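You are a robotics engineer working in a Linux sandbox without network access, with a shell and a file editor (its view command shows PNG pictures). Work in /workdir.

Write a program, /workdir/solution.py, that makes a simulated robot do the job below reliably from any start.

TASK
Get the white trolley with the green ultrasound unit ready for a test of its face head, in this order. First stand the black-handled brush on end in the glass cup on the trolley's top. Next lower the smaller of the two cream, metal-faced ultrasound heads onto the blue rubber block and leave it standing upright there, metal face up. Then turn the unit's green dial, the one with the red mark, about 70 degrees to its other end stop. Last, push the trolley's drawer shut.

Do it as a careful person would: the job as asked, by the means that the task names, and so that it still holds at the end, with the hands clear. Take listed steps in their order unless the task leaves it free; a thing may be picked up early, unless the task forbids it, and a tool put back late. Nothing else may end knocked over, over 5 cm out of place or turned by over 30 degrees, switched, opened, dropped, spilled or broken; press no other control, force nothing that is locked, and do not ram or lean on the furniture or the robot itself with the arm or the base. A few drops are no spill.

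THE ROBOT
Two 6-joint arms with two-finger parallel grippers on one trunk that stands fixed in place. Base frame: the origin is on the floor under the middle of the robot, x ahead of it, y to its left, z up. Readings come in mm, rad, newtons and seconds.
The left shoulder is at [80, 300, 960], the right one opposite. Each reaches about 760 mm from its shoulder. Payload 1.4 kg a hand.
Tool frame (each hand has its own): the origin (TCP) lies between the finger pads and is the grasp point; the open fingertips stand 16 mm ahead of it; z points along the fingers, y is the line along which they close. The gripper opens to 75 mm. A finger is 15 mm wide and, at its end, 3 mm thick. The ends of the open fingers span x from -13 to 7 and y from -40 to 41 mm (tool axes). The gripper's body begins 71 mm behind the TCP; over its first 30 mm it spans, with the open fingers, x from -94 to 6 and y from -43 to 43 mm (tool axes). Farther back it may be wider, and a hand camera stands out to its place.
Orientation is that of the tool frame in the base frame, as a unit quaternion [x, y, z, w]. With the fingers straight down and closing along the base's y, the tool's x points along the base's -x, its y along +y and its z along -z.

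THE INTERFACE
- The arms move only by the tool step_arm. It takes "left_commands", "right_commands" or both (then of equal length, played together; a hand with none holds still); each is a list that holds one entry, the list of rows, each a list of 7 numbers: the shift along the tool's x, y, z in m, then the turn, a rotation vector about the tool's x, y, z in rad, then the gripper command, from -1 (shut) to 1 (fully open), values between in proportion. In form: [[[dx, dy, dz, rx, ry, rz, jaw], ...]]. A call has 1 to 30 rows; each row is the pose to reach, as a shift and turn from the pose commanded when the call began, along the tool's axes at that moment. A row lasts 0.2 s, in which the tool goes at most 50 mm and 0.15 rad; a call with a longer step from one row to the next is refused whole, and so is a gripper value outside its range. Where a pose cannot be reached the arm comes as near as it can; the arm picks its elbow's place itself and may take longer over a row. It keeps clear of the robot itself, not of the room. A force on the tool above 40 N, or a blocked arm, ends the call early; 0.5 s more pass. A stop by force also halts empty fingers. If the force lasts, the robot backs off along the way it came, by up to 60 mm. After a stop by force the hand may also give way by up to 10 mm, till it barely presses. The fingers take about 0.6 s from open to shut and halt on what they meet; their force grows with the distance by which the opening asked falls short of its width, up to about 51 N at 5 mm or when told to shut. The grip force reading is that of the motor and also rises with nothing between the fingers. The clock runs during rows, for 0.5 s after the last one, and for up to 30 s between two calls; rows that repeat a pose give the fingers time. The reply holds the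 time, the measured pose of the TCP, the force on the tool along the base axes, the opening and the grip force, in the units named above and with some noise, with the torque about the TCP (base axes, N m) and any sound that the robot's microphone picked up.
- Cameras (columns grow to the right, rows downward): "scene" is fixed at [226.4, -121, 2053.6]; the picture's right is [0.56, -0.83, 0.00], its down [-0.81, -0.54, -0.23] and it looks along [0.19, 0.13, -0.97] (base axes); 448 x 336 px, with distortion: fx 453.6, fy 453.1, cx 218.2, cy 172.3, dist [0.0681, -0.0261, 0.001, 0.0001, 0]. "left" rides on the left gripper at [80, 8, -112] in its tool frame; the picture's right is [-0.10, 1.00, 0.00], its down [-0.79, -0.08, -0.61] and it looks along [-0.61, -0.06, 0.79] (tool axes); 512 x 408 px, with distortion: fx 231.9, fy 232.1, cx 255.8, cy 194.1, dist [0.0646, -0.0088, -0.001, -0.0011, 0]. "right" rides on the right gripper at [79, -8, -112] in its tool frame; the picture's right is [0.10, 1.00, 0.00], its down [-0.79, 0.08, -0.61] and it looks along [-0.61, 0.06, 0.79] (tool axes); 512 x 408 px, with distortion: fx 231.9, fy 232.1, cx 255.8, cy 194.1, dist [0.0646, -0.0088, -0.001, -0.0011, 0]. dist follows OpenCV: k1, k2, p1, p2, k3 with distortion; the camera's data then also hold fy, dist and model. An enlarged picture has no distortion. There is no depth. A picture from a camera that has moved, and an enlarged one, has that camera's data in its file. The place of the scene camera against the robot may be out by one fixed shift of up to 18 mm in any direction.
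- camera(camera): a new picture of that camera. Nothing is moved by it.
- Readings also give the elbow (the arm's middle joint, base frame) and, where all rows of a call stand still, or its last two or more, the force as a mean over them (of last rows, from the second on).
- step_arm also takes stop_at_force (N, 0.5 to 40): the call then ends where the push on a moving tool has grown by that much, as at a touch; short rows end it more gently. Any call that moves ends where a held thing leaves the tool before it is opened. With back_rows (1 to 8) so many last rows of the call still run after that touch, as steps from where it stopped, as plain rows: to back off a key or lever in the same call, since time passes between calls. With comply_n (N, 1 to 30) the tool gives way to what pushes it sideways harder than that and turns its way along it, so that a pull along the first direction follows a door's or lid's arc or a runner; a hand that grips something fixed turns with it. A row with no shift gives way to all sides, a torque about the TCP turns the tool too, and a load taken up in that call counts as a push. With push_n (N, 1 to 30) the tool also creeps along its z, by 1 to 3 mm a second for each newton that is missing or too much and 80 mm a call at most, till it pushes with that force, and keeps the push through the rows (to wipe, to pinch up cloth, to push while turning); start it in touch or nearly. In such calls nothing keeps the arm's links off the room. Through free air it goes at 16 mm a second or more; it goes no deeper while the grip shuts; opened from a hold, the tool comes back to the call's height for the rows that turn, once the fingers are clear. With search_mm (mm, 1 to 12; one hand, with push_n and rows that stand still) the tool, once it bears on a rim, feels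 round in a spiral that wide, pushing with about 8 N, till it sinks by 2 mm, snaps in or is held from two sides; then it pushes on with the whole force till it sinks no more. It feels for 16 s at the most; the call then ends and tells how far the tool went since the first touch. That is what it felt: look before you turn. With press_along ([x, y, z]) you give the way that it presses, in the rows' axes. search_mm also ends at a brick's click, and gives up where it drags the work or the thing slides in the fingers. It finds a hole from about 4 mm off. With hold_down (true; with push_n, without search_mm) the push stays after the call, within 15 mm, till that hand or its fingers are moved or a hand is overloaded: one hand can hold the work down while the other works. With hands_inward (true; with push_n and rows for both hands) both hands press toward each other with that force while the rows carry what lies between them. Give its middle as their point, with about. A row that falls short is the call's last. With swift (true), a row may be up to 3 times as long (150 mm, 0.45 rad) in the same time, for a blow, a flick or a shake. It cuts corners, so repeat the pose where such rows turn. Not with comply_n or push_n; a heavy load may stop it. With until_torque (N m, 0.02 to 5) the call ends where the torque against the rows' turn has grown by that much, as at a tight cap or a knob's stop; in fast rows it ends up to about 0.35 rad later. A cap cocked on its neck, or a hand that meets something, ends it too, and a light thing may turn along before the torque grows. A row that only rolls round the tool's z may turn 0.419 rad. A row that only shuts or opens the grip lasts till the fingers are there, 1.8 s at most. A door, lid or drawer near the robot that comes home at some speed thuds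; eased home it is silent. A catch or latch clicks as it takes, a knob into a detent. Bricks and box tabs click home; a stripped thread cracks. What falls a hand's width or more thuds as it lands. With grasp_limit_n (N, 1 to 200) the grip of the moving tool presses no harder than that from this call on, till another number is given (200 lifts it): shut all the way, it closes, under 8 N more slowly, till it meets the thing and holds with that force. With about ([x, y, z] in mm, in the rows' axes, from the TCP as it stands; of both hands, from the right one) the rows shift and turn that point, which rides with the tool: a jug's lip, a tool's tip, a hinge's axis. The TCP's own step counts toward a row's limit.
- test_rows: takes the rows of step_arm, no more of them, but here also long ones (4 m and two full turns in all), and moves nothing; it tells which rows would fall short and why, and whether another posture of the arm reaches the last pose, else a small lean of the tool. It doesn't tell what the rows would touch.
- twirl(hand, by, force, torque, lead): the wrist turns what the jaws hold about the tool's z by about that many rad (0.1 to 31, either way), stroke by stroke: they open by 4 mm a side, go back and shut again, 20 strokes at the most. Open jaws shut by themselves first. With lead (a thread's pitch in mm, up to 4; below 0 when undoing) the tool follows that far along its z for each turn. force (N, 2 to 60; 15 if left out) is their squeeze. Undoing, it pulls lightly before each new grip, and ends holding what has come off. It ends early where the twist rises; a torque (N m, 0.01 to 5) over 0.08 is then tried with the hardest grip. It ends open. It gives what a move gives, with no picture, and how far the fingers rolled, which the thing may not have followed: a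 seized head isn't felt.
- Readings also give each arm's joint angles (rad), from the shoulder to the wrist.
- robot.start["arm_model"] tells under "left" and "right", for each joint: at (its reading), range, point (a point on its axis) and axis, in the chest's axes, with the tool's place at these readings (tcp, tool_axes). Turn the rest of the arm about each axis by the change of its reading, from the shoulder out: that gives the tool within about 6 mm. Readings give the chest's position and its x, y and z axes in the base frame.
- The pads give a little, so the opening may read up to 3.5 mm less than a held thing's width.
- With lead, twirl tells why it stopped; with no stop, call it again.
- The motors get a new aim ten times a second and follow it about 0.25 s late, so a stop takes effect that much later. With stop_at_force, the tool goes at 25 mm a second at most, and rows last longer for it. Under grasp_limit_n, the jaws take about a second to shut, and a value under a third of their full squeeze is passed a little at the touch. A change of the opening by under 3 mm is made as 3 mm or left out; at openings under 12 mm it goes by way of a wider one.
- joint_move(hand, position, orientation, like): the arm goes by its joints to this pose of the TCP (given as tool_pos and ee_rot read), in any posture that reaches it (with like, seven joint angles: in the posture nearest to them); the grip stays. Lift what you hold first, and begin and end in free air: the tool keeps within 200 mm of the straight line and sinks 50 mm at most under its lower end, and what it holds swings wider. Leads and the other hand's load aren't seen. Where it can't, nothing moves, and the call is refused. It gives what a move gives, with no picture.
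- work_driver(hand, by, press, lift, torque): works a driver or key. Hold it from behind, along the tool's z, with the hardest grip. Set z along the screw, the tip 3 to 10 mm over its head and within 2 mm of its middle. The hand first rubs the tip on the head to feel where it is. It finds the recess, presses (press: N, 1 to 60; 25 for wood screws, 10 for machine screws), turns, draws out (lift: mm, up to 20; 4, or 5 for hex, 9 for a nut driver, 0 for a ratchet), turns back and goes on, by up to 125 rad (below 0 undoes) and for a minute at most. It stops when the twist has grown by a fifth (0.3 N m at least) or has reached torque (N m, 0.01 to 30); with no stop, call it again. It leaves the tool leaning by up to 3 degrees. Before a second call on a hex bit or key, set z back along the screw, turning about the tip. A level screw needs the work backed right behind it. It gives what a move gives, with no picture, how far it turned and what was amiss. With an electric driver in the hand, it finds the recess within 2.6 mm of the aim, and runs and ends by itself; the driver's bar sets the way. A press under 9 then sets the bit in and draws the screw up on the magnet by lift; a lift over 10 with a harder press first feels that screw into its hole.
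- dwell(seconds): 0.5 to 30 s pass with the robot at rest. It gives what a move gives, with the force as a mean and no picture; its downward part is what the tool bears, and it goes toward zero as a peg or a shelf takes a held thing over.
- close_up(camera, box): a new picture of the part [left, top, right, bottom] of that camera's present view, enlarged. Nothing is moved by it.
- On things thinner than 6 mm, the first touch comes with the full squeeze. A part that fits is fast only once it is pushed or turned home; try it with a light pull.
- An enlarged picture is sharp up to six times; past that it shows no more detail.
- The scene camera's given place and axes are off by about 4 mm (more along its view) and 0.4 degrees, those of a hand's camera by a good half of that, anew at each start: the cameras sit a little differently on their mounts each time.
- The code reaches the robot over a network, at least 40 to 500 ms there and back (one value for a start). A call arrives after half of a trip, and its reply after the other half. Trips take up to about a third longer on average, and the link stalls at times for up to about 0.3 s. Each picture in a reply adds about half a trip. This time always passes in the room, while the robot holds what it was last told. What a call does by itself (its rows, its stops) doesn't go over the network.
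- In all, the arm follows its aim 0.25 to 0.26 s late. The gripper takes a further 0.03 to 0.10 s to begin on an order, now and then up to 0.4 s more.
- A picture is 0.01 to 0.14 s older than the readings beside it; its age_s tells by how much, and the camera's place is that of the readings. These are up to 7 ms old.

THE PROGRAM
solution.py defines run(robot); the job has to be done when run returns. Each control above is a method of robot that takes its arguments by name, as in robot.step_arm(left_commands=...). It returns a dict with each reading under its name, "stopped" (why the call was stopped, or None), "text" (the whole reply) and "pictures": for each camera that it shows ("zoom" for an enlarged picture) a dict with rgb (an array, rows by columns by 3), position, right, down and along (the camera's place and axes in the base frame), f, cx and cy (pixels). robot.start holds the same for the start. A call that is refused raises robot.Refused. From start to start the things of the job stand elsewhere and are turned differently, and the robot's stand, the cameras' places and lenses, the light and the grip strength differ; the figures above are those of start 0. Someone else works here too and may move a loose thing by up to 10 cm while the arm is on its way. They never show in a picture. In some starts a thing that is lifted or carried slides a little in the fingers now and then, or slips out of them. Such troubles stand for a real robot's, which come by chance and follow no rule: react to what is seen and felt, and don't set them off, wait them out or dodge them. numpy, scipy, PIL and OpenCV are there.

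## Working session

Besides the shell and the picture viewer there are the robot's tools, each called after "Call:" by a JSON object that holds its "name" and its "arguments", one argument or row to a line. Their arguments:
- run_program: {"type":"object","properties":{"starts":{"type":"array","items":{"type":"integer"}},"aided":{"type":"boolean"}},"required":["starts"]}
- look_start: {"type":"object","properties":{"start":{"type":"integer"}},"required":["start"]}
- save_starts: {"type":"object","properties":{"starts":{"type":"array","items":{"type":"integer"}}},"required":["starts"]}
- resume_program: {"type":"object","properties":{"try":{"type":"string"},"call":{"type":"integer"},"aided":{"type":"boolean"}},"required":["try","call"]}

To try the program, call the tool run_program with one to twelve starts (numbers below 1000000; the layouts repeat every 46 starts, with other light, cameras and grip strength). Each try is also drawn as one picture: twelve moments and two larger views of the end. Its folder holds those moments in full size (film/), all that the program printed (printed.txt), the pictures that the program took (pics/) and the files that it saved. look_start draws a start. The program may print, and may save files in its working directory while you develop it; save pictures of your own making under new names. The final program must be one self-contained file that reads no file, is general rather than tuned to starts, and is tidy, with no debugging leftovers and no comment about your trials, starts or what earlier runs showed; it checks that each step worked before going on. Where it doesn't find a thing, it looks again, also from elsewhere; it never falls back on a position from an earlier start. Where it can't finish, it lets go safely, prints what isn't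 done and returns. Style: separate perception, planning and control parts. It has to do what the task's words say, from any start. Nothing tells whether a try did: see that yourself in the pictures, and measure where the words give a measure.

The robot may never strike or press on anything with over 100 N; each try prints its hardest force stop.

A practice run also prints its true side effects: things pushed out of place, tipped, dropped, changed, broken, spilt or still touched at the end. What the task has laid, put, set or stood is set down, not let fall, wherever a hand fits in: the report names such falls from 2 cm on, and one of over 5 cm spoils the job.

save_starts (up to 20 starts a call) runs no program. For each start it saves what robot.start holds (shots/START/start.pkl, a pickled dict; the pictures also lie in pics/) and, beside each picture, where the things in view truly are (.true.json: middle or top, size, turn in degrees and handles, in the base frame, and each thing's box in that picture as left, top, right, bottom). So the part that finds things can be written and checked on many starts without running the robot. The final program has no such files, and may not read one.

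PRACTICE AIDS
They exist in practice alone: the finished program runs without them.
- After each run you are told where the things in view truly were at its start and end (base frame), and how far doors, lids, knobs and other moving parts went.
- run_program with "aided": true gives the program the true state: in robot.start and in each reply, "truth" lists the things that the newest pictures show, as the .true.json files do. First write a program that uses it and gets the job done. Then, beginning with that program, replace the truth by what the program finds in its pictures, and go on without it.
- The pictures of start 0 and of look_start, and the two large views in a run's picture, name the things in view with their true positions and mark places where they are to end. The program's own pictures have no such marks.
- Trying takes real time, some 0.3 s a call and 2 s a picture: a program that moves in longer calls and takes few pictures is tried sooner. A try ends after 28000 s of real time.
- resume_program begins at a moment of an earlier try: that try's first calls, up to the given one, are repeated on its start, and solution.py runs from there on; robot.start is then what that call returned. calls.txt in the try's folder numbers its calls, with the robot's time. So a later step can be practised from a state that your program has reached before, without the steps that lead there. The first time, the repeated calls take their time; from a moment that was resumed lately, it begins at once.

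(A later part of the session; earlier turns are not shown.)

```bash
cd /workdir && ls && wc -l src/* && cat src/7_job.py
```

```text
a.txt
b.txt
build.py
cams.pkl
core.py
drawer.txt
e1.py
e2.py
ed.py
fitbody.py
fits.pkl
fits2.pkl
harness.py
inject.py
kin.py
lg.sh
mk.sh
old
pics
plan0.py
probe.py
replay.py
runs
shorts.py
shots
show.py
solution.py
src
src_ctx4
start0
stitched.pkl
t1.py
t10.py
t11.py
t12.py
t13.py
t14.py
t15.py
t16.py
t17.py
t2.py
t3.py
t4.py
t5.py
t6.py
t7.py
t8.py
t9.py
tmp
tools.py
view.png
vis0.py
   111 src/1_geometry.py
   209 src/2_models.py
   258 src/3_views.py
   225 src/4_things.py
   406 src/5_planning.py
   256 src/6_control.py
   526 src/7_job.py
  1991 total
# ======================================================================================================================
# The job
# ======================================================================================================================

STRIP = np.array([[-230, 200, 850], [-230, 100, 805], [-190, 10, 890], [-190, 10, 790]])
LEDGE = np.array([[-120, 20, 770], [0, 20, 770], [120, 20, 770], [230, 20, 770]])
Looks = namedtuple('Looks', 'finders shown fit middle')
LOOKS = {'head': Looks([find_head, find_fallen_head], (0, .3, .45), (.3, .4, .55), 90),
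         'block': Looks([find_block], .55, .75, 30),
         'cup': Looks([find_cup], (.6, 0), (.6, 0), 60),
         'brush': Looks([find_lying_brush], (.25, .5, 0, .2), (.6, .35, 0, .5), 100)}
HELD = {'brush': (BRUSH, (.3, 0, 0, .2), (.6, 0, 0, .5)), 'head': (HEAD, (.3, .2, .45), (.6, .4, .58))}


class Job:
    def __init__(self, robot):
        self.rng, readings = np.random.default_rng(0), dict(robot.start)
        self.hands = {side: Hand(robot, side, readings) for side in ('left', 'right')}
        self.eyes = Eyes(robot, self.hands, self.rng)
        self.things, self.handled, self.drawer = {}, set(), None
        self.posts = {side: [] for side in self.hands}
        self.bristles_down, self.dial_start = False, None

    # ---- moving about

    def other(self, hand):
        return self.hands['left' if hand.side == 'right' else 'right']

    def planner(self, hand, opening=None, other_at_rest=False):
        room, other = obstacles(self.things, self.drawer or 0), self.other(hand)
        if self.drawer is None:
            room['unseen'] = [[-280, 280, KNOB[Y] - DRAWER_TRAVEL, 0, 0, TOP - 20, 0]]
        if self.is_lost('head'):
            room['lost'] = [[-280, 280, -15, 260, TOP, TOP + HEAD_HEIGHT, 0]]
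        planner = Planner(hand.arm, self.eyes.calibration, room,
                          (other.arm, other.arm.rest if other_at_rest else other.joints()),
                          hand.width() if opening is None else opening)
        return planner.holding(*hand.hold[:2]) if hand.hold else planner

    def planners(self, opening):
        return [self.planner(hand, opening, True) for hand in self.hands.values()]

    def margin(self, hand):
        return (55, 35, 25)[min(self.eyes.aligned[hand.side], 2)]

    def travel(self, hand, goal, pace=0.85):
        hand.restate_aim()
        planner = self.planner(hand)
        for extra in (15, 0, -12) if hand.hold else (5, -3, -12):
            route = planner.route(hand.joints(), goal, self.margin(hand) + extra, self.rng)
            if route is not None:
                return hand.travel(route, pace)
        raise Setback(f'there is no way for the {hand.side} arm')

    def rest(self, hand):
        """Takes an empty hand out of the other's way."""
        if not hand.hold and np.abs(hand.joints() - hand.arm.rest).max() > 8 * DEG:
            self.travel(hand, hand.arm.rest)

    def take_post(self, hand, targets, but=None, **wishes):
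        """Brings a hand to where its camera sees the targets."""
        self.rest(self.other(hand))
        plan = plan_view(self.planner(hand), hand.joints(), np.array(targets, float), np.r_[SOLIDS, self.screens(but)],
                         self.margin(hand) + 5, self.posts[hand.side][-4:], self.rng, **wishes)
        if plan:
            self.posts[hand.side].append(plan.joints[0])
            self.travel(hand, plan.joints[0])
        return plan is not None

    def start_on(self, hand, plan, opening):
        """Brings a hand to the first pose of a plan."""
        self.rest(self.other(hand))
        hand.grip(opening)
        self.travel(hand, plan.joints[0])

    # ---- looking

    def middle(self, name):
        return carry(self.things[name], [(0, 0, LOOKS[name].middle)])[0]

    def screens(self, but=None):
        """Boxes round the known things, as they block the view."""
        sizes = {'head': (20, HEAD_HEIGHT), 'block': (42, BLOCK_HEIGHT), 'cup': (26, CUP_HEIGHT)}
        frames = self.things | {h.hold.name: h.tool() @ h.hold.pose for h in self.hands.values() if h.hold}
        boxes = [post(*frame[:3, 3], frame[Z, 3] + sizes[name][1], 0, sizes[name][0])[:6]
                 for name, frame in frames.items() if name != but and name in sizes and not lies(frame)]
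        return np.reshape(boxes + list(drawer_walls(self.drawer) if self.drawer and but != 'drawer' else []), (-1, 6))

    def spot(self, name, views, lost=False, lenience=1.):
        """Notes where a thing is, if these views show it. A glimpse only confirms the cup's or the block's place."""
        looks, known = LOOKS[name], self.things.get(name)
        finders = looks.finders if lost else [looks.finders[-1 if known is not None and lies(known) else 0]]
        views = [view.behind(self.screens(name)) for view in views]
        if not views:
            return False
        match = max((finder(views, self.rng) for finder in finders), key=lambda found: found.score)
        if match.sure(np.multiply(looks.shown, 1 if name in HELD else lenience), looks.fit):
            self.things[name] = match.pose
            return True
        return (name not in HELD and known is not None and length((match.pose - known)[:3, 3]) < 13
                and match.sure(np.multiply(looks.shown, .4), looks.fit))

    def locate(self, name):
        """Finds a thing afresh: where it was, else all over the trolley, from other places too if need be."""
        areas = [LEDGE, STRIP] if name == 'brush' else [STRIP, LEDGE]
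        if name in self.handled:
            areas.insert(1, grid((-170, 0, 170), [-15 - self.drawer / 2], [TRAY]))
        near = [[self.middle(name)]] * 3 if name in self.things else []
        free = [hand for hand in self.hands.values() if not hand.hold]
        for attempt, targets in enumerate(near + [area for area in areas for _ in free] * 2):
            lost = attempt >= len(near)
            if attempt:
                self.take_post(free[attempt % len(free)], targets, name)
            views = self.eyes.views(np.mean(targets, 0), 400 if lost else 170)
            if self.spot(name, views, lost and name in self.handled, 0.6 if attempt > 1 else 1):
                return self.things[name]
        if name not in self.handled:
            raise Trouble(f'the {name} was not found')
        self.widen_drawer(f'the {name} was not found')
        return self.locate(name)

    def inspect(self, what, finder, targets, span, shown, fit, hand, score=0):
        """Matches a shape near the targets, from other places too if need be; the last looks may be faint ones."""
        for attempt in range(5):
            if attempt:
                self.take_post(hand if attempt % 2 else self.other(hand), targets, what, distance=(170, 350))
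            views = [view.behind(self.screens(what)) for view in self.eyes.views(np.mean(targets, 0), span)]
            match = finder(views, self.rng) if views else None
            if match and match.sure(shown, fit) and (match.score > score or attempt > 2):
                return match
        return None

    def read_dial(self, hand):
        match = self.inspect('dial', find_dial, [DIAL], 40, (.5, .9), (.7, .7), hand, 150)
        if not match:
            raise Trouble("the dial's mark was not seen")
        return match.values[2]

    def read_drawer(self, hand):
        out = 160 if self.drawer is None else self.drawer
        match = self.inspect('drawer', find_drawer, [KNOB - (0, out * part, 0) for part in (0.5, 1)], 100 + out / 2,
                             (.6, .3), (.7, .7), hand)
        if not match:
            raise Trouble("the drawer's knob was not seen")
        self.drawer = max(match.values[0], 0)
        return match.values[0]

    def find_trolley(self):
        for withdraw in (Hand.rise, Hand.swing_out):
            for hand in self.hands.values():
                withdraw(hand)
            if self.eyes.find_trolley() or self.eyes.find_trolley():
                return
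        raise Trouble('the trolley was not found')

    def survey(self):
        """Lets each arm learn its errors from several views of the trolley, and finds the things."""
        views = []
        for hand in self.hands.values():
            for targets in [np.r_[STRIP[2:], LEDGE], STRIP, LEDGE] * 2:
                if self.eyes.aligned[hand.side] < 3 and self.take_post(hand, targets, distance=(220, 520)):
                    views += self.eyes.views(targets.mean(0), 1000, [hand.side])
                    self.spot('head', views)
        for name in LOOKS:
            if not self.spot(name, views):
                self.locate(name)
        self.read_drawer(self.hands['right'])

    # ---- holding

    def holder(self, name):
        return next((hand for hand in self.hands.values() if hand.hold and hand.hold.name == name), None)

    def is_lost(self, name):
        return name not in self.things and not self.holder(name)

    def close_in(self, hand, name, pick, opening, gap):
        """Comes up to a thing in two stages, looking at it anew from each; returns the path to where it now is."""
        planned, tools = self.things[name], pick.tools
        body = carry(planned, BALLS[name][:, :3])
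        self.start_on(hand, pick, opening)
        self.handled.add(name)
        for stage in range(2):
            if stage:
                hand.line(pose(place=gap * unit(tools[0, :3, 3] - tools[-1, :3, 3])) @ tools[-1], 0.35, 3)
            if not self.spot(name, self.eyes.views(self.middle(name), 170, [hand.side])):
                raise Setback(f'the {name} is not where it was')
            change = self.things[name] @ inverse(planned)
            if length(carry(change, body) - body).max() > 12:
                raise Setback(f'the {name} has been moved')
            tools = change @ pick.tools
        return tools

    def grasp(self, hand, name, tools, opening):
        hand.grip(0, 35)
        hand.hold = Hold(name, inverse(tools[-1]) @ self.things.pop(name), tools, opening)
        self.check_hold(hand)

    def lift(self, hand):
        """Takes a thing that lay on its side out from under any edge, and up the way that the hand came."""
        name, held, tools, _ = hand.hold
        hand.line(shift(y=-overhang(name, tools[-1] @ held)) @ [shift(z=6) @ tools[-1], tools[0]], 0.3)
        self.check_hold(hand)

    def check_hold(self, hand):
        if not hand.has_hold():
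            raise Setback(f'the {hand.hold.name} is not in the fingers')

    def review_hold(self, hand, views):
        """Notes how the held thing now lies in the fingers, if the views show it."""
        self.check_hold(hand)
        shape, shown, fit = HELD[hand.hold.name]
        views = [view.behind(self.screens(hand.hold.name)) for view in views]
        match = find_held(views, shape, hand.tool(), hand.hold.pose, self.rng) if views else None
        if match and match.sure(shown, fit):
            hand.hold = hand.hold._replace(pose=inverse(hand.tool()) @ match.pose)
            return True
        return False

    def release(self, hand):
        """Opens the fingers and draws them back."""
        name, held, _, opening = hand.hold
        self.things[name], hand.hold = hand.tool() @ held, None
        hand.grip(opening)
        hand.line(hand.tool() @ shift(z=-60 if name == 'brush' else -75), 0.3)

    def put_down(self, hand, tools):
        """Sets the held thing down along a path like the one for picking it up."""
        self.rest(self.other(hand))
        self.travel(hand, self.planner(hand).joints(tools[0])[0], 0.5)
        hand.line(shift(z=12) @ tools[-1], 0.3, 3)
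        hand.line(shift(z=-4) @ tools[-1], 0.15)
        self.release(hand)

    # ---- the brush

    def pinch_brush(self, hand, pick):
        """The fingertips feel for the board twice, wide and then nearly shut, so that they close below the middle."""
        tools = self.close_in(hand, 'brush', pick, BRUSH_OPENING, 18)
        hand.line(shift(z=-2) @ tools[-1], 0.15)
        hand.grip(15)
        hand.line(shift(z=-13) @ tools[-1], 0.15)
        self.grasp(hand, 'brush', tools, BRUSH_OPENING)
        self.lift(hand)

    def drag_brush(self):
        """Draws the brush away from the unit under shut fingertips."""
        for looked in (False, True):
            plan, hand = self.choose('brush', [plan_brush_drag(p, self.things['brush']) for p in self.planners(0)])
            self.start_on(hand, plan, 0)
            if not looked:
                self.locate('brush')
        hand.line(plan.tools[1], 0.25, 2)
        hand.line(shift(z=-10) @ plan.tools[2:4], 0.12)
        self.things['brush'] = plan.tools[3] @ inverse(plan.tools[2]) @ self.things['brush']
        hand.line(plan.tools[4], 0.3)

    def take_brush(self):
        """Picks up the brush for the cup; if that goes badly from where it lies, it is first brought elsewhere."""
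        for attempt in range(6):
            brush = self.locate('brush')
            scene = self.planners(BRUSH_OPENING), brush, self.things['cup']
            upright, upended, shifted = plan_brush(*scene, False), None, None
            if not upright or upright.cost > 6:
                upended, shifted = plan_brush(*scene, True), attempt < 4 and plan_brush_shift(*scene)
            move = cheapest([upright, upended, shifted])
            if not move and in_drawer(brush):
                self.widen_drawer('the brush is out of reach')
            elif not move or move.pick.cost > 12 and self.middle('brush')[Y] > 35 and attempt < 3:
                self.drag_brush()
            else:
                hand, self.bristles_down = self.hands[move.side], move is upended
                self.pinch_brush(hand, move.pick)
                if move is not shifted:
                    return hand
                self.put_down(hand, move.place.tools)
        raise Trouble('the brush could not be brought within reach')

    def stand_brush(self):
        if self.is_lost('brush') and self.brush_stands(self.hands['left']):
            return
        hand = self.holder('brush') or self.take_brush()
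        for _ in range(5):
            place = plan_brush_place(self.planner(hand, BRUSH_OPENING, True), self.things['cup'], hand.hold.pose,
                                     self.bristles_down)
            if not place:
                self.put_down(hand, hand.hold.way_back)
                raise Setback('the brush, as it was held, could not go into the cup')
            end = hand.hold.pose @ brush_end(self.bristles_down)
            if length((hand.tool() @ end - place.tools[0] @ end)[:3, 3]) < 12:
                break
            self.rest(self.other(hand))
            self.travel(hand, place.joints[0], 0.5)
            views = self.eyes.views(self.middle('cup') + 70 * UP, 190)
            self.review_hold(hand, views)
            if not self.spot('cup', views):
                self.locate('cup')
        else:
            raise Setback('the brush could not be brought over the cup')
        self.rest(self.other(hand))
        hand.line(place.tools[[0, -2]], 0.25, 3)
        self.check_hold(hand)
        self.release(hand)
        if not self.brush_stands(hand):
            self.things.pop('brush')
            raise Setback('the brush is not standing in the cup')

    def brush_stands(self, hand):
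        def finder(views, rng):
            return find_standing_brush(views, self.things['cup'], self.bristles_down, rng)

        targets = [self.middle('cup') + 60 * UP]
        match = self.inspect('cup', finder, targets, 150, (.2, .5, 0, .2), (.25, .5, 0, .58), hand)
        if match and length(match.values[:2]) < 38:
            self.things['brush'] = match.pose
            return True
        return False

    # ---- the head

    def take_head(self):
        head = self.locate('head')
        opening = NECK_OPENING if lies(head) else HEAD_OPENING
        move = plan_head(self.planners(opening), head, self.things['block'])
        if not move and in_drawer(head):
            self.widen_drawer('the head is out of reach')
            return self.take_head()
        if not move:
            raise Trouble('the head is out of reach')
        hand = self.hands[move.side]
        tools = self.close_in(hand, 'head', move.pick, opening, 42)
        hand.line(tools[-1], 0.25, 2.5)
        self.grasp(hand, 'head', tools, opening)
        if lies(head):
            self.lift(hand)
            self.travel(hand, move.place.joints[0], 0.4)
        return hand

    def head_path(self, hand):
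        _, held, _, opening = hand.hold
        place = plan_head_carry(self.planner(hand, opening), hand.tool() @ held, self.things['block'], held)
        if not place:
            self.put_down(hand, hand.hold.way_back)
            raise Setback('the head, as it was held, could not go onto the block')
        return place.tools

    def review_head(self, hand):
        """Looks at the block and, best from the side, at the held head; returns how far it is off and leans."""
        middle = self.middle('block') + 90 * UP
        beside = self.eyes.views(middle, 130, [self.other(hand).side])
        views = beside + self.eyes.views(middle, 170, [hand.side])
        if not self.review_hold(hand, beside):
            self.review_hold(hand, views)
        if not self.spot('block', views):
            self.locate('block')
        head = hand.tool() @ hand.hold.pose
        return length((head - self.things['block'])[:2, 3]), np.arccos(min(head[Z, Z], 1))

    def set_head(self):
        if self.is_lost('head') and self.head_stands(self.hands['left']):
            return
        hand = self.holder('head') or self.take_head()
        hand.line(self.head_path(hand)[1], 0.25)
        self.review_hold(hand, self.eyes.views(carry(hand.tool() @ hand.hold.pose, [70 * UP])[0], 170, [hand.side]))
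        for first in (True, False, False, False, False, False):
            tools = self.head_path(hand)
            hand.line(tools[1], 0.25, 4)
            hand.line(tools[2:4] if first else tools[3], 0.3, 2.5)
            if first:
                self.take_post(self.other(hand), self.middle('block') + np.outer((0, 70, 150), UP), 'head',
                               along=hand.tool()[:3, Y])
            off, lean = self.review_head(hand)
            if off < 10 and lean < 2.5 * DEG:
                down = shift(z=TOP + BLOCK_HEIGHT - (hand.tool() @ hand.hold.pose)[Z, 3]) @ hand.tool()
                hand.line(shift(z=-6) @ down, 0.12)
                off, lean = self.review_head(hand)
                if off < 18 and lean < 3.5 * DEG:
                    break
        else:
            raise Setback('the head could not be brought upright over the block')
        self.release(hand)
        if not self.head_stands(hand):
            self.things.pop('head')
            raise Setback('the head is not standing on the block')

    def head_stands(self, hand):
        def finder(views, rng):
            return find_head(views, rng, TOP + BLOCK_HEIGHT)

        match = self.inspect('head', finder, [self.middle('block') + 100 * UP], 150, *LOOKS['head'][1:3], hand)
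        if match:
            self.things['head'] = match.pose
        return match is not None and length((match.pose - self.things['block'])[:2, 3]) < 32

    # ---- the dial and the drawer

    def choose(self, what, plans):
        """The cheapest of the two arms' plans, and that arm."""
        options = [(plan, hand) for plan, hand in zip(plans, self.hands.values()) if plan]
        if not options:
            raise Trouble(f'the {what} is out of reach')
        return min(options, key=lambda option: option[0].cost)

    def twist_dial(self, hand, plan):
        hand.line(plan.tools[1] @ shift(z=-22), 0.3, 3)
        self.eyes.views(DIAL, 1000, [hand.side])
        hand.line(plan.tools[1], 0.15, 2.5)
        if not WIDTHS['dial'][0] < hand.grip(0, 25) < WIDTHS['dial'][1]:
            raise Setback('the dial is not in the fingers')
        hand.line(plan.tools[2:-1], 0.5)
        hand.grip(DIAL_OPENING)
        hand.line(plan.tools[-1], 0.25)

    def rub_dial(self, hand, plan, press):
        """Rolls the dial under a fingertip that is aimed that far into its rim."""
        self.eyes.views(DIAL, 1000, [hand.side])
        hand.line(plan.tools[1], 0.15, 2)
        inward = unit(plan.tools[2, :3, 3] - plan.tools[1, :3, 3])
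        hand.line(pose(place=(press - 4) * inward) @ plan.tools[2:4], 0.1)
        hand.line([pose(place=-20 * inward) @ plan.tools[3], plan.tools[4]], 0.2)

    def turn_dial(self):
        """Strokes until the mark is near its other end and the dial has clicked, or will go no further."""
        angle, stalls = self.read_dial(self.hands['right']), 0
        self.dial_start = self.dial_start or angle
        way = -np.sign(self.dial_start)
        goal = self.dial_start + way * DIAL_SWEEP
        for _ in range(9):
            planners = self.planners(DIAL_OPENING)
            twists = [plan_dial(p, way * (max(way * (goal - angle), 6 * DEG) + 14 * DEG)) for p in planners]
            plan, hand = self.choose('dial', twists if any(twists) else [plan_dial_rub(p, way) for p in planners])
            self.start_on(hand, plan, DIAL_OPENING)
            clicks = hand.clicks
            if any(twists):
                self.twist_dial(hand, plan)
            else:
                self.rub_dial(hand, plan, min(3 + 1.5 * stalls, 8))
            before, angle = angle, self.read_dial(hand)
            stalls += way * (angle - before) < 6 * DEG
            if way * (goal - angle) < 18 * DEG and (hand.clicks > clicks or stalls > 2):
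                return
        raise Setback('the dial is not at its other stop')

    def widen_drawer(self, trouble):
        """Pulls the drawer further out, to get at what has fallen into it; if it is out already, that is trouble."""
        more = min(WIDE_OPEN - self.drawer, 55)
        if more < 20:
            raise Trouble(trouble)
        plan, hand = self.choose('drawer', [plan_drawer_pull(p, self.drawer, more) for p in self.planners(0)])
        self.start_on(hand, plan, 0)
        hand.line(plan.tools[2], 0.25, 3)
        for extra in (4, 20, 40):
            hand.line(shift(y=-extra) @ plan.tools[3], 0.2)
            if hand.tool()[Y, 3] < plan.tools[3][Y, 3] + 10:
                break
        hand.line(shift(y=hand.tool()[Y, 3] + 20 - plan.tools[4][Y, 3]) @ plan.tools[4:], 0.25)
        before, self.drawer = self.drawer, self.drawer + more
        moved = shift(y=before - self.read_drawer(hand))
        self.things.update({name: moved @ frame for name, frame in self.things.items() if in_drawer(frame)})
        if self.drawer < before + 10:
            raise Setback('the drawer did not come out')

    def shut_drawer(self):
        out = self.read_drawer(self.hands['right'])
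        self.drawer = 0.
        planners, self.drawer = self.planners(0), out
        plan, hand = self.choose('drawer', [plan_drawer(planner, out) for planner in planners])
        self.start_on(hand, plan, 0)
        clicks = hand.clicks
        for beyond in (6, 16, 28, 42, 58):
            hand.line(shift(y=beyond) @ plan.tools[-1], 0.25)
            if hand.clicks > clicks or hand.force() > 30:
                break
        hand.line(shift(y=-50) @ plan.tools[-1], 0.3)
        self.drawer = 0.
        if self.read_drawer(hand) > (8 if hand.clicks > clicks else 4.5):
            raise Setback('the drawer is not shut')

    # ---- after a setback, and at the end

    def back_off(self):
        """Opens fingers that hold nothing of use, and draws them back."""
        for hand in self.hands.values():
            if hand.opening < BRUSH_OPENING and not hand.has_hold():
                hand.hold = None
                hand.grip(min(hand.width() + BRUSH_OPENING, OPEN))
                hand.line(hand.tool() @ shift(z=-50), 0.3)

    def clear_hands(self):
        for hand in self.hands.values():
            if hand.hold:
                self.put_down(hand, hand.hold.way_back)
        for hand in self.hands.values():
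            self.rest(hand)

    def persist(self, step):
        """Carries out a step, trying again after setbacks."""
        for attempt in range(8):
            try:
                if attempt:
                    self.back_off()
                return step()
            except Setback as setback:
                print(f'Setback: {setback}')
        raise Trouble('no attempt worked')


def run(robot):
    job = Job(robot)
    steps = [('stand the brush in the cup', job.stand_brush), ('set the face head on the block', job.set_head),
             ('turn the dial', job.turn_dial), ('shut the drawer', job.shut_drawer)]
    try:
        job.find_trolley()
        job.persist(job.survey)
        while steps:
            job.persist(steps[0][1])
            steps.pop(0)
        print('The job is done.')
    except (Trouble, Setback) as trouble:
        print(f'Stopped: {trouble}. Not done:', '; '.join(name for name, _ in steps))
    try:
        if job.eyes.calibration:
            job.back_off()
            job.persist(job.clear_hands)
    except (Trouble, Setback) as trouble:
        print(f'The hands could not be cleared: {trouble}')
```

```bash
cd /workdir && cat src/5_planning.py
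```

```text
# ======================================================================================================================
# Planning
# ======================================================================================================================

Plan = namedtuple('Plan', 'cost index tools joints clearance')
Move = namedtuple('Move', 'cost side pick place')


def cheapest(options):
    return min(filter(None, options), key=lambda option: option.cost, default=None)


def post(x, y, low, high, radius, half=0.):
    """An obstacle: a box with its upright sides pushed out by a radius."""
    return [x - half, x + half, y - half, y + half, low, high, radius]


def obstacles(things, drawer):
    """What the arms keep clear of, by name, from the known poses of things and how far the drawer is out."""
    room = {
        'board': [[-280, 280, -14, 380, 0, TOP, 0]],
        'unit': [[-148, 238, 73, 309, TOP, 1033, 12], PANEL + [0]] + [post(b[X], 63, 846, 868, 0, 8) for b in BUTTONS],
        'dial': [[159, 181, 40, 59, 842, 864, 0]],
        'frame': [[-301, -280, -21, 385, 0, 825, 0], [280, 301, -21, 385, 0, 825, 0],
                  [-155, 235, 205, 290, 1033, 1195, 0], [-280, -160, 255, 380, TOP, 835, 0]],
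        'drawer': [[*wall, 0] for wall in drawer_walls(drawer)],
        'tray': [[-276, 276, DRAWER_FRONT[2] - drawer, -14, 637, TRAY + 13, 0]],
        'knob': [[-15, 15, KNOB[Y] - drawer, -14, 693, 723, 0]],
        'surroundings': [[-3000, 3000, 430, 3000, 0, 3000, 0], [380, 3000, -3000, 3000, 0, 3000, 0],
                         [-3000, 3000, -3000, 3000, 0, 590, 0]]}
    for name, frame in things.items():
        x, y, z = frame[:3, 3]
        if name == 'cup':
            room[name] = [post(x, y, z, z + CUP_HEIGHT, 32)]
        elif name == 'block':
            room[name] = [post(x, y, z, z + BLOCK_HEIGHT, 20, 28)]
        else:
            balls = carry_balls(frame, BALLS[name])
            room[name] = [post(x, y, z - r * .7, z + r * .7, r) for x, y, z, r in balls]
    return room


class Planner:
    """Reach, clearance and routes of one arm, in true joint angles and the trolley's frame."""

    def __init__(self, arm, calibration, room, other, opening, load=NO_BALLS):
        self.arm, self.calibration, self.trolley = arm, calibration, calibration.trolley()
        self.room, self.other, self.opening, self.loaded = room, other, opening, len(load) > 0
        offsets = calibration.offsets(arm.side)
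        self.low, self.high = arm.low + np.maximum(offsets, 0) + 0.04, arm.high + np.minimum(offsets, 0) - 0.04
        self.least_bend = 0.18 + max(offsets[2], 0)
        self.names = np.array([name for name, solids in room.items() for _ in solids])
        self.solids = np.array([solid for solids in room.values() for solid in solids], np.float32)
        x, y, z = calibration.mounts['scene'][:3, 3]
        self.trunk = np.array(TRUNK + [post(x, y, z - 100, z + 500, 90)], np.float32)
        fingers = finger_balls(opening)
        self.balls = LINK_BALLS + [np.concatenate([PALM_BALLS, fingers, load])]
        self.contact = np.r_[np.zeros(sum(map(len, LINK_BALLS)) + len(PALM_BALLS), bool),
                             (fingers[:, Z] > -35) & (not self.loaded), np.ones(len(load), bool)]

    def without(self, name, load=NO_BALLS):
        room = {key: solids for key, solids in self.room.items() if key != name}
        return Planner(self.arm, self.calibration, room, self.other, self.opening, load)

    def holding(self, name, held):
        """The planner for when this thing is in the hand, at that pose in the tool's frame."""
        return self.without(name, carry_balls(held, BALLS[name]))

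    def tools(self, q):
        return inverse(self.trolley) @ self.arm.tool(q)

    def joints(self, tools):
        """Joint angles for tool poses, and how much (rad) is left to the nearest limit."""
        q, bend = self.arm.solve(self.trolley @ tools)
        return q, np.minimum(np.minimum(q - self.low, self.high - q).min(-1), (bend - self.least_bend) / 2)

    def clearance(self, q, touching=()):
        """The least gap to anything; the load, or else the fingertips, may meet what is named as touching."""
        balls = self.arm.balls(q, self.balls, inverse(self.trolley))
        gaps = solid_gaps(balls[..., :3], self.solids) - balls[..., 3:]
        gaps[..., np.outer(self.contact, np.isin(self.names, touching))] = 1e3
        return np.minimum(gaps.min((-1, -2)), np.minimum(self.own_clearance(q, 0), self.own_clearance(q, 1)))

    def own_clearance(self, q, as_read):
        """The least gap to the robot itself, either truly or as the robot reckons it from its readings."""
        other, other_q = self.other
        balls = self.arm.balls(q - as_read * self.calibration.offsets(self.arm.side), ROUGH_BALLS)
        others = other.balls(other_q - as_read * self.calibration.offsets(other.side), ROUGH_BALLS)
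        upper, fore, hand = len(ROUGH_BALLS[0]), len(ROUGH_BALLS[1]), len(ROUGH_BALLS[-1])
        trunk = solid_gaps(balls[..., upper:, :3], self.trunk) - balls[..., upper:, 3:]
        return np.min([trunk.min((-1, -2)), ball_gaps(balls[..., upper:, :], others) - 10,
                       ball_gaps(balls[..., -hand:, :], balls[..., :upper + fore, :]) + 25], 0)

    def best(self, paths, costs, least, ample, touching=()):
        """The cheapest of many tool paths that can be reached and stay clear; tight ones cost more."""
        q, spare = self.joints(paths)
        spare = np.where((np.abs(np.diff(q, axis=1)) < 0.7).all((1, 2)), spare.min(1), -1)
        costs = costs + 12 * np.maximum(0.15 - spare, 0)
        order, plan = np.argsort(np.where(spare > 0, costs, np.inf))[:min((spare > 0).sum(), 2400)], None
        for first in range(0, len(order), 60):
            batch = order[first:first + 60]
            if plan and costs[batch[0]] >= plan.cost:
                break
            clear = self.clearance(q[batch], touching).min(1)
            total = np.where(clear > least, costs[batch] + 3 * ramp(clear, ample, least) ** 2, np.inf)
            k = total.argmin()
            if total[k] < (plan.cost if plan else np.inf):
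                plan = Plan(total[k], batch[k], paths[batch[k]], q[batch[k]], clear[k])
        return plan

    def route(self, start, goal, margin, rng):
        """Joint waypoints from start to goal that keep the margin, except close to tight ends; None if none."""
        ends, way = np.array([start, goal]), None
        room = np.minimum(self.clearance(ends), margin) - 4

        def free(q):
            return self.clearance(q) > np.minimum((room + 40 * length(q[:, None] - ends)).min(1), margin)

        def passable(a, b):
            q = np.linspace(a, b, int(np.abs(b - a).sum() / 0.04) + 2)
            return free(q[::6]).all() and free(q).all()

        def usable(nodes, count):
            nodes = np.clip(nodes, self.low + 0.02, self.high - 0.02)
            reached, spare = self.joints(self.tools(nodes))
            nodes = nodes[(spare > 0) & (np.abs(reached - nodes).max(1) < 1e-3)]
            return nodes[free(nodes)][:count]

        if passable(start, goal):
            return ends
        rounds = 3
        for spread in (.1, .2, .08, .5, .35, .15):
            guide = ends if way is None else way
            away = self.tools(ends)[np.arange(80) % 2] @ shift(z=-rng.uniform(0, 280, 80))
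            away = usable(self.joints(shift(*rng.normal((0, 0, 30), 150 * spread, (80, 3)).T) @ away)[0], 30)
            pool = np.r_[guide, away] if way is None else guide
            first = rng.integers(len(pool) - 1, size=200)
            between = pool[first] + rng.uniform(size=(200, 1)) * (pool[first + 1] - pool[first])
            nodes = np.r_[ends, guide[1:-1], away, usable(between + rng.normal(0, spread, between.shape), 35)]
            a, b = np.triu_indices(len(nodes), 1)
            middles, costs = (nodes[a] + nodes[b]) / 2, np.zeros((len(nodes),) * 2)
            costs[a, b] = np.where(free(middles), self.effort(nodes[b] - nodes[a], middles), 0)
            found = shortest_way(nodes, costs + costs.T, passable)
            way, rounds = (way, rounds) if found is None else (found, rounds - 1)
            if not rounds:
                break
        return way

    def effort(self, changes, middles):
        """The cost of legs of a route. A load is best kept low and over the trolley."""
        x, y, z = self.tools(middles)[:, :3, 3].T
        exposed = (np.maximum(z - 950, 0) + np.maximum(-y - 90, 0) + np.maximum(np.abs(x) - 270, 0)) / 100
        return length(changes * [1.5, 1.5, 1.2, .8, .8, .5]) * (1 + exposed * (1 if self.loaded else 0.1)) + 0.3


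def shortest_way(nodes, costs, passable):
    """The cheapest way from the first node to the second; a cost of 0 means no leg. Legs are checked as needed."""
    checked = set()
    for _ in range(400):
        before, way = dijkstra(costs, indices=1, return_predecessors=True)[1], [0]
        if before[0] < 0:
            break
        while way[-1] != 1:
            way.append(before[way[-1]])
        for a, b in zip(way, way[1:]):
            if (a, b) not in checked and not passable(nodes[a], nodes[b]):
                costs[a, b] = costs[b, a] = 0
                break
            checked.add((a, b))
        else:
            return nodes[way]
    return None


def ball_gaps(balls, others):
    """The least gap between two sets of balls."""
    apart = length(balls[..., :, None, :3] - others[..., None, :, :3])
    return (apart - balls[..., :, None, 3] - others[..., None, :, 3]).min((-1, -2))


def solid_gaps(points, solids):
    """Signed distance of points from each obstacle."""
    out = [np.maximum(solids[:, 2 * k] - points[..., k, None], points[..., k, None] - solids[:, 2 * k + 1])
           for k in (X, Y, Z)]
    flat = np.hypot(np.maximum(out[X], 0), np.maximum(out[Y], 0)) + np.minimum(np.maximum(out[X], out[Y]), 0)
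    flat -= solids[:, 6]
    return np.hypot(np.maximum(flat, 0), np.maximum(out[Z], 0)) + np.minimum(np.maximum(flat, out[Z]), 0)


def in_sight(eyes, targets, boxes):
    """For each eye and target: whether no box is between them."""
    return np.array([ray_entry(eye, targets - eye, boxes).min(-1) > 0.97 for eye in eyes])


def plan_view(planner, now, targets, boxes, margin, avoid, rng, distance=(200, 420), along=None):
    """A pose from which the hand's camera sees the targets past its own fingers, unlike the poses to avoid.

    It looks along the given line, either way, as far as it can."""
    count, middle = 5000, targets.mean(0)
    azimuth, rise = rng.uniform(0, 2 * np.pi, count), rng.uniform(15 * DEG, 75 * DEG, count)
    back = vectors(np.cos(azimuth) * np.cos(rise), np.sin(azimuth) * np.cos(rise), np.sin(rise))
    cameras = facing(middle + back * rng.uniform(*distance, (count, 1)), -back, rng.normal(size=(count, 3)))
    cameras = cameras @ spin(X, -rng.uniform(18, 28, count) * DEG)
    tools = cameras @ inverse(planner.calibration.mount(planner.arm.side))
    q, spare = planner.joints(tools)
    if not (spare > 0.05).any():
        return None
    cameras, tools, q = cameras[spare > 0.05], tools[spare > 0.05], q[spare > 0.05]

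    def seen(points):
        local = carry(inverse(cameras), points)
        across, down = np.moveaxis(local[..., :2] / np.maximum(local[..., 2:], 1), -1, 0)
        framed = (np.abs(across) < 0.95) & (np.abs(down) < 0.75) & ((down < -0.17) | (np.abs(across) > 0.75))
        return (framed & in_sight(cameras[:, :3, 3], points, boxes)).mean(1)

    marks = np.r_[grid(PANEL[:2], [55], PANEL[4:]), grid(UNIT[:2], [55], (790, 1030)), [[45, 50, 857]]]
    head_on = ramp(unit(marks[-1] - cameras[:, :3, 3])[:, Y], 0, 0.45)
    costs = 12 * (1 - seen(targets)) + 4 * (1 - seen(marks) * (1 + head_on) / 2) + 0.4 * length(q - now)
    costs += length(cameras[:, :3, 3] - middle) / 300 + 0.5 * length(q - planner.arm.rest)
    if along is not None:
        costs += 8 * (1 - np.abs(unit(cameras[:, :3, 3] - middle) @ along))
    for earlier in avoid:
        costs += 3 * np.exp(-length(q - earlier) ** 2 / 0.7)
    return planner.best(tools[:, None], costs, margin, margin + 15)


BRUSH_OPENING, HEAD_OPENING, NECK_OPENING, DIAL_OPENING = 28., 70., 52., 36.
HOVER, WIDE_OPEN = 27., 205.


def plan_brush_pick(planner, brush, along, tilt, flip):
    """Down onto a lying brush, that far from the handle's end and with the fingers tilted toward that end."""
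    lean = np.arange(-45, 46, 5) * DEG
    axis = facing(carry(brush, [(0, 0, along)])[0], brush[:3, Z], -UP) @ spin(Z, lean)
    hand = spin(Y, np.pi / 2 + tilt) @ spin(Z, flip) @ shift(x=1, z=-FINGERTIP)
    lowest = carry(axis @ hand, grid((-8, 6), (-8, 8), [FINGERTIP]))[..., Z].min(1)
    grasps = axis @ shift(x=(lowest - axis[:, Z, 3] + 5) / np.cos(lean)) @ hand
    above = pose(place=150 * UP if in_drawer(brush) else 70 * unit(UP - grasps[:, :3, Z])) @ grasps
    costs = (lean / (14 * DEG)) ** 2 + (tilt / (35 * DEG)) ** 2
    touching = ('tray',) if in_drawer(brush) else ('board', 'drawer')
    return planner.without('brush').best(slide(above, grasps, 6 if in_drawer(brush) else 3), costs, 4, 20, touching)


def overhang(name, frame):
    """How far a lying thing has to go toward the front to be out from under the unit or the trolley's top."""
    x, y, _, radius = carry_balls(frame, BALLS[name]).T
    edge = BOARD[2] if in_drawer(frame) else np.where(x > UNIT[0] - radius, PANEL[2], np.inf)
    return max((y + radius + 4 - edge).max(), 0)


def plan_brush_drag(planner, brush):
    """Shut fingertips onto a brush that lies hard by the unit or under its edge, toward the front with it, and up."""
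    planner, body = planner.without('brush'), carry(brush, BALLS['brush'][:, :3])
    around = planner.without('board').without('unit').without('drawer').solids
    drags = vectors((0, 35, -35, 70, -70), min(14 - body[:, Y].mean(), -10), 0)
    swept = body[:, None, None] + drags * np.linspace(.2, 1, 5)[:, None, None]
    drag = drags[np.minimum(solid_gaps(swept, around).min((0, 1, 3)), 14).argmax()]
    along, lean, swing, flip = grid(np.arange(10, 161, 10), np.arange(30, 71, 10) * DEG, np.arange(-45, 46, 15) * DEG,
                                    (0, np.pi)).T
    spots = carry(brush, vectors(0, 0, along))
    behind = np.minimum(UNIT[2] - 12 + 16 * lean - spots[:, Y], 6)
    on = pose(place=spots + vectors(0, behind, 7)) @ spin(Z, swing) @ spin(X, np.pi + lean) @ spin(Z, flip)
    on = on @ shift(x=1, z=-FINGERTIP)
    off = pose(place=drag) @ on
    paths = np.stack([shift(y=-55, z=45) @ on, shift(y=-8, z=9) @ on, on, off, shift(y=-5, z=45) @ off], 1)
    costs = ((along - 90) / 60) ** 2 + (swing / (30 * DEG)) ** 2 + ((lean - 50 * DEG) / (25 * DEG)) ** 2
    costs += ((6 - behind) / 3) ** 2 + 1e3 * (behind < -3) + ramp(off[:, Y, 3], -15, -35) * 5
    plan = planner.best(paths, costs, 3, 15, ('board', 'unit', 'drawer'))
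    return plan if plan and plan.cost < 1e3 else None


def plan_brush_place(planner, cup, held, bristles_down):
    """Down into the cup, to where the brush leans away from the block, then the hand back."""
    planner, held = planner.holding('brush', held), held @ brush_end(bristles_down)
    azimuth, lean, roll = grid(np.arange(0, 181, 30), (6, 13, 20), np.arange(0, 360, 15)).T * DEG
    turn = spin(Z, azimuth) @ spin(Y, lean) @ spin(Z, roll)
    foot = cup @ spin(Z, azimuth) @ shift(x=-45 * np.tan(lean), z=CUP_FLOOR + 3)
    above = cup @ shift(z=CUP_HEIGHT + 30) @ turn @ inverse(held)
    inside = pose(place=foot[:, :3, 3]) @ turn @ inverse(held)
    paths = np.concatenate([slide(above, inside, 3), (inside @ shift(z=-60))[:, None]], 1)
    costs = ((azimuth - np.pi / 2) / (80 * DEG)) ** 2 + ((lean - 12 * DEG) / (10 * DEG)) ** 2
    return planner.best(paths, costs, 4, 20, ('cup', 'board', 'block', 'head'))


def plan_brush(planners, brush, cup, bristles_down):
    """The arm and its way to pick up the brush, such that it can then be put into the cup."""
    options = []
    for planner in planners:
        for along, tilt, flip in grid((108, 124), np.arange(0, 51, 10) * DEG, (0, np.pi)):
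            grip = (BRUSH_LENGTH - along, -tilt, flip) if bristles_down else (along, tilt, flip)
            pick = plan_brush_pick(planner, brush, *grip)
            place = pick and plan_brush_place(planner, cup, inverse(pick.tools[-1]) @ brush, bristles_down)
            options.append(place and Move(pick.cost + place.cost + 6 * bristles_down, planner.arm.side, pick, place))
    return cheapest(options)


def plan_brush_shift(planners, brush, cup):
    """A move of the brush to another spot on the ledge; its cost includes the way on from there into the cup."""
    room, options = planners[0].without('brush').without('board').without('drawer'), []
    spots = [lying_brush(x, 8, yaw) for x, yaw in grid(np.arange(-20, 141, 40), (0, np.pi))]
    spots = [spot for spot in spots if solid_gaps(carry(spot, BALLS['brush'][:, :3]), room.solids).min() > 25]
    onward = [(plan_brush(planners, spot, cup, False), spot) for spot in spots]
    for planner in planners:
        for grip in grid((55, 85, 115), np.arange(-30, 31, 15) * DEG, (0, np.pi)):
            pick = plan_brush_pick(planner, brush, *grip)
            for then, spot in onward:
                place = pick and then and plan_brush_pick(planner, spot, *grip)
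                if place:
                    cost = 1 + pick.cost + length(place.joints[0] - pick.joints[0]) + place.cost / 3 + then.cost
                    options.append(Move(cost, planner.arm.side, pick, place))
    return cheapest(options)


def plan_head_carry(planner, head, block, held):
    """The upright head up, round the unit's corner, over the block and down on it, then the hand back."""
    turn = np.arange(-90, 91, 15) * DEG
    start, goal = head[:3, 3], block[:3, 3] + BLOCK_HEIGHT * UP
    corner = np.array([min(start[X], UNIT[0] - 45), start[Y]])
    high = max(start[Z], goal[Z] + HOVER)
    stops = [(start, 0), ((*start[:2], high), 0), ((*corner, high), .5), ((*goal[:2], high), 1), (goal, 1)]
    yaw = np.arctan2(head[Y, X], head[X, X])
    paths = np.stack([shift(*place) @ spin(Z, yaw + turn * part) @ inverse(held) for place, part in stops], 1)
    paths = np.concatenate([paths, paths[:, -1:] @ shift(z=-75)], 1)
    return planner.holding('head', held).best(paths, (turn / (70 * DEG)) ** 2, 3, 20, ('board', 'block'))


def head_grips(fallen):
    """Tool poses in the head's frame, and their costs. It stands best held by the collar, with the camera under the
    hand, where it sees the whole head. Lying, it is taken by the neck."""
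    azimuth, pitch, flip = grid(np.arange(0, 360, 10 if fallen else 15), np.arange(5 if fallen else 35, 76, 10),
                                (0, 180)).T * DEG
    grips = shift(z=68 if fallen else 122) @ spin(Z, azimuth) @ spin(Y, np.pi / 2 + pitch) @ spin(Z, flip)
    if fallen:
        return grips @ shift(x=3, z=-6), ((pitch - 25 * DEG) / (25 * DEG)) ** 2
    return grips @ shift(x=8, z=4), ((pitch - 55 * DEG) / (25 * DEG)) ** 2 + 4 * (grips[:, Z, X] > 0)


def plan_head(planners, head, block):
    """The arm and its way to take the head such that it can then be set on the block; if fallen, it is stood up."""
    grips, costs = head_grips(lies(head))
    grasps, starts, touching, options = head @ grips, [head], ('head',), []
    paths = slide(grasps @ shift(z=-85), grasps, 3)
    if lies(head):
        above = (TOP + 85 - head[Z, 3]) * UP - 25 * grasps[:, :3, Z]
        paths, costs = slide(pose(place=above) @ grasps, grasps, 6), costs + (grasps[:, Z, Y] / 0.3) ** 2
        starts = block @ shift(z=BLOCK_HEIGHT + HOVER) @ spin(Z, np.arange(0, 360, 15) * DEG)
        touching += ('tray' if in_drawer(head) else 'board',)
    for planner in planners:
        untried = costs.copy()
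        for _ in range(30 if lies(head) else 8):
            pick = planner.best(paths, untried, 4, 20, touching)
            if not pick or pick.cost > 1e3:
                break
            untried[pick.index] = 1e3
            place = cheapest(plan_head_carry(planner, start, block, inverse(grips[pick.index])) for start in starts)
            options.append(place and Move(pick.cost + place.cost, planner.arm.side, pick, place))
    return cheapest(options)


def plan_dial(planner, wanted):
    """In to pinch the dial, a stroke about its axis (clockwise above 0), as long as wanted if it can be, and out."""
    roll, tilt, stroke, bite = grid(np.arange(0, 360, 10) * DEG, np.arange(-60, 61, 10) * DEG,
                                    wanted * np.array([1, .7, .5, .35, .25]), (12, 8)).T
    reach = 7 * np.abs(np.sin(tilt)) * np.cos(tilt)
    hand = spin(X, np.pi) @ shift(z=bite - reach) @ spin(Y, tilt) @ shift(x=1, z=-FINGERTIP)
    turning = np.stack([on_front(DIAL, roll + stroke * part) @ hand for part in np.linspace(0, 1, 7)], 1)
    paths = np.concatenate([turning[:, :1] @ shift(z=-60), turning, turning[:, -1:] @ shift(z=-45)], 1)
    costs = (tilt / (25 * DEG)) ** 2 + 8 * (1 - stroke / wanted) + (12 - bite) / 4
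    return planner.best(paths, costs, 2, 8, ('dial',))


def plan_dial_rub(planner, way):
    """For a dial too far off to pinch: one fingertip up to its rim, along it (clockwise for 1) and away again."""
    around, slant, flip = grid(np.arange(0, 360, 3), np.arange(10, 41, 2), (0, 180)).T * DEG
    rim = on_front(DIAL, around) @ shift(y=DIAL_RADIUS, z=-8)
    hand = spin(X, np.pi / 2 + slant) @ shift(y=DIAL_OPENING / 2 + 1.5) @ spin(Z, flip) @ shift(x=1, z=-FINGERTIP)
    stops = [(-5, 45, 15), (-5, 6, 0), (-5, -4, 0), (24, -4, 0), (24, 45, 15)]
    paths = np.stack([rim @ shift(way * along, out, off) @ hand for along, out, off in stops], 1)
    return planner.best(paths, (slant / (25 * DEG)) ** 2, 2, 8, ('dial',))


def plan_drawer_pull(planner, out, more):
    """Shut fingertips down behind the drawer's front, out with it, and up again."""
    x, swing, tilt, roll = grid(np.arange(-200, 201, 40), np.arange(-45, 46, 15) * DEG, np.arange(-30, 31, 15) * DEG,
                                np.arange(0, 360, 30) * DEG).T
    hook = shift(x, DRAWER_FRONT[3] - out + 24, 715) @ spin(Y, swing) @ spin(X, np.pi + tilt) @ spin(Z, roll)
    hook = hook @ shift(z=-FINGERTIP)
    paths = np.stack([shift(y=y, z=z) @ hook for y, z in ((0, 75), (0, 35), (0, 0), (-more - 18, 0), (5 - more, 0),
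                                                         (5 - more, 75))], 1)
    costs = (swing / (30 * DEG)) ** 2 + ((tilt + 8 * DEG) / (12 * DEG)) ** 2 + (x / 150) ** 2 + hook[:, Y, X] + 1
    return planner.best(paths, costs, 6, 20, ('drawer',))


def plan_drawer(planner, out):
    """Shut fingertips against the drawer's front, along with it and a little beyond its shut place."""
    x, swing, pitch, roll = grid([-220, -150, -90, -45, 45, 90], np.arange(-60, 61, 15) * DEG,
                                 np.arange(0, 61, 15) * DEG, np.arange(0, 360, 45) * DEG).T
    shut = shift(x, DRAWER_FRONT[2], 705) @ spin(Z, swing) @ spin(X, -np.pi / 2 - pitch) @ spin(Z, roll)
    shut = shut @ shift(z=-FINGERTIP)
    slant = np.arccos(shut[:, Y, Z])
    costs = (slant / (35 * DEG)) ** 2 + (x / 150) ** 2
    costs += np.where(planner.joints(shift(y=50) @ shut)[1] > 0, 0, 5)
    costs += np.where(planner.joints(shift(y=-out - 40) @ shut)[1] > 0, 0, 1e3)
    return planner.best(slide(shift(y=-out - 40) @ shut, shut, 4), costs, 8, 25, ('drawer', 'tray', 'board'))
```

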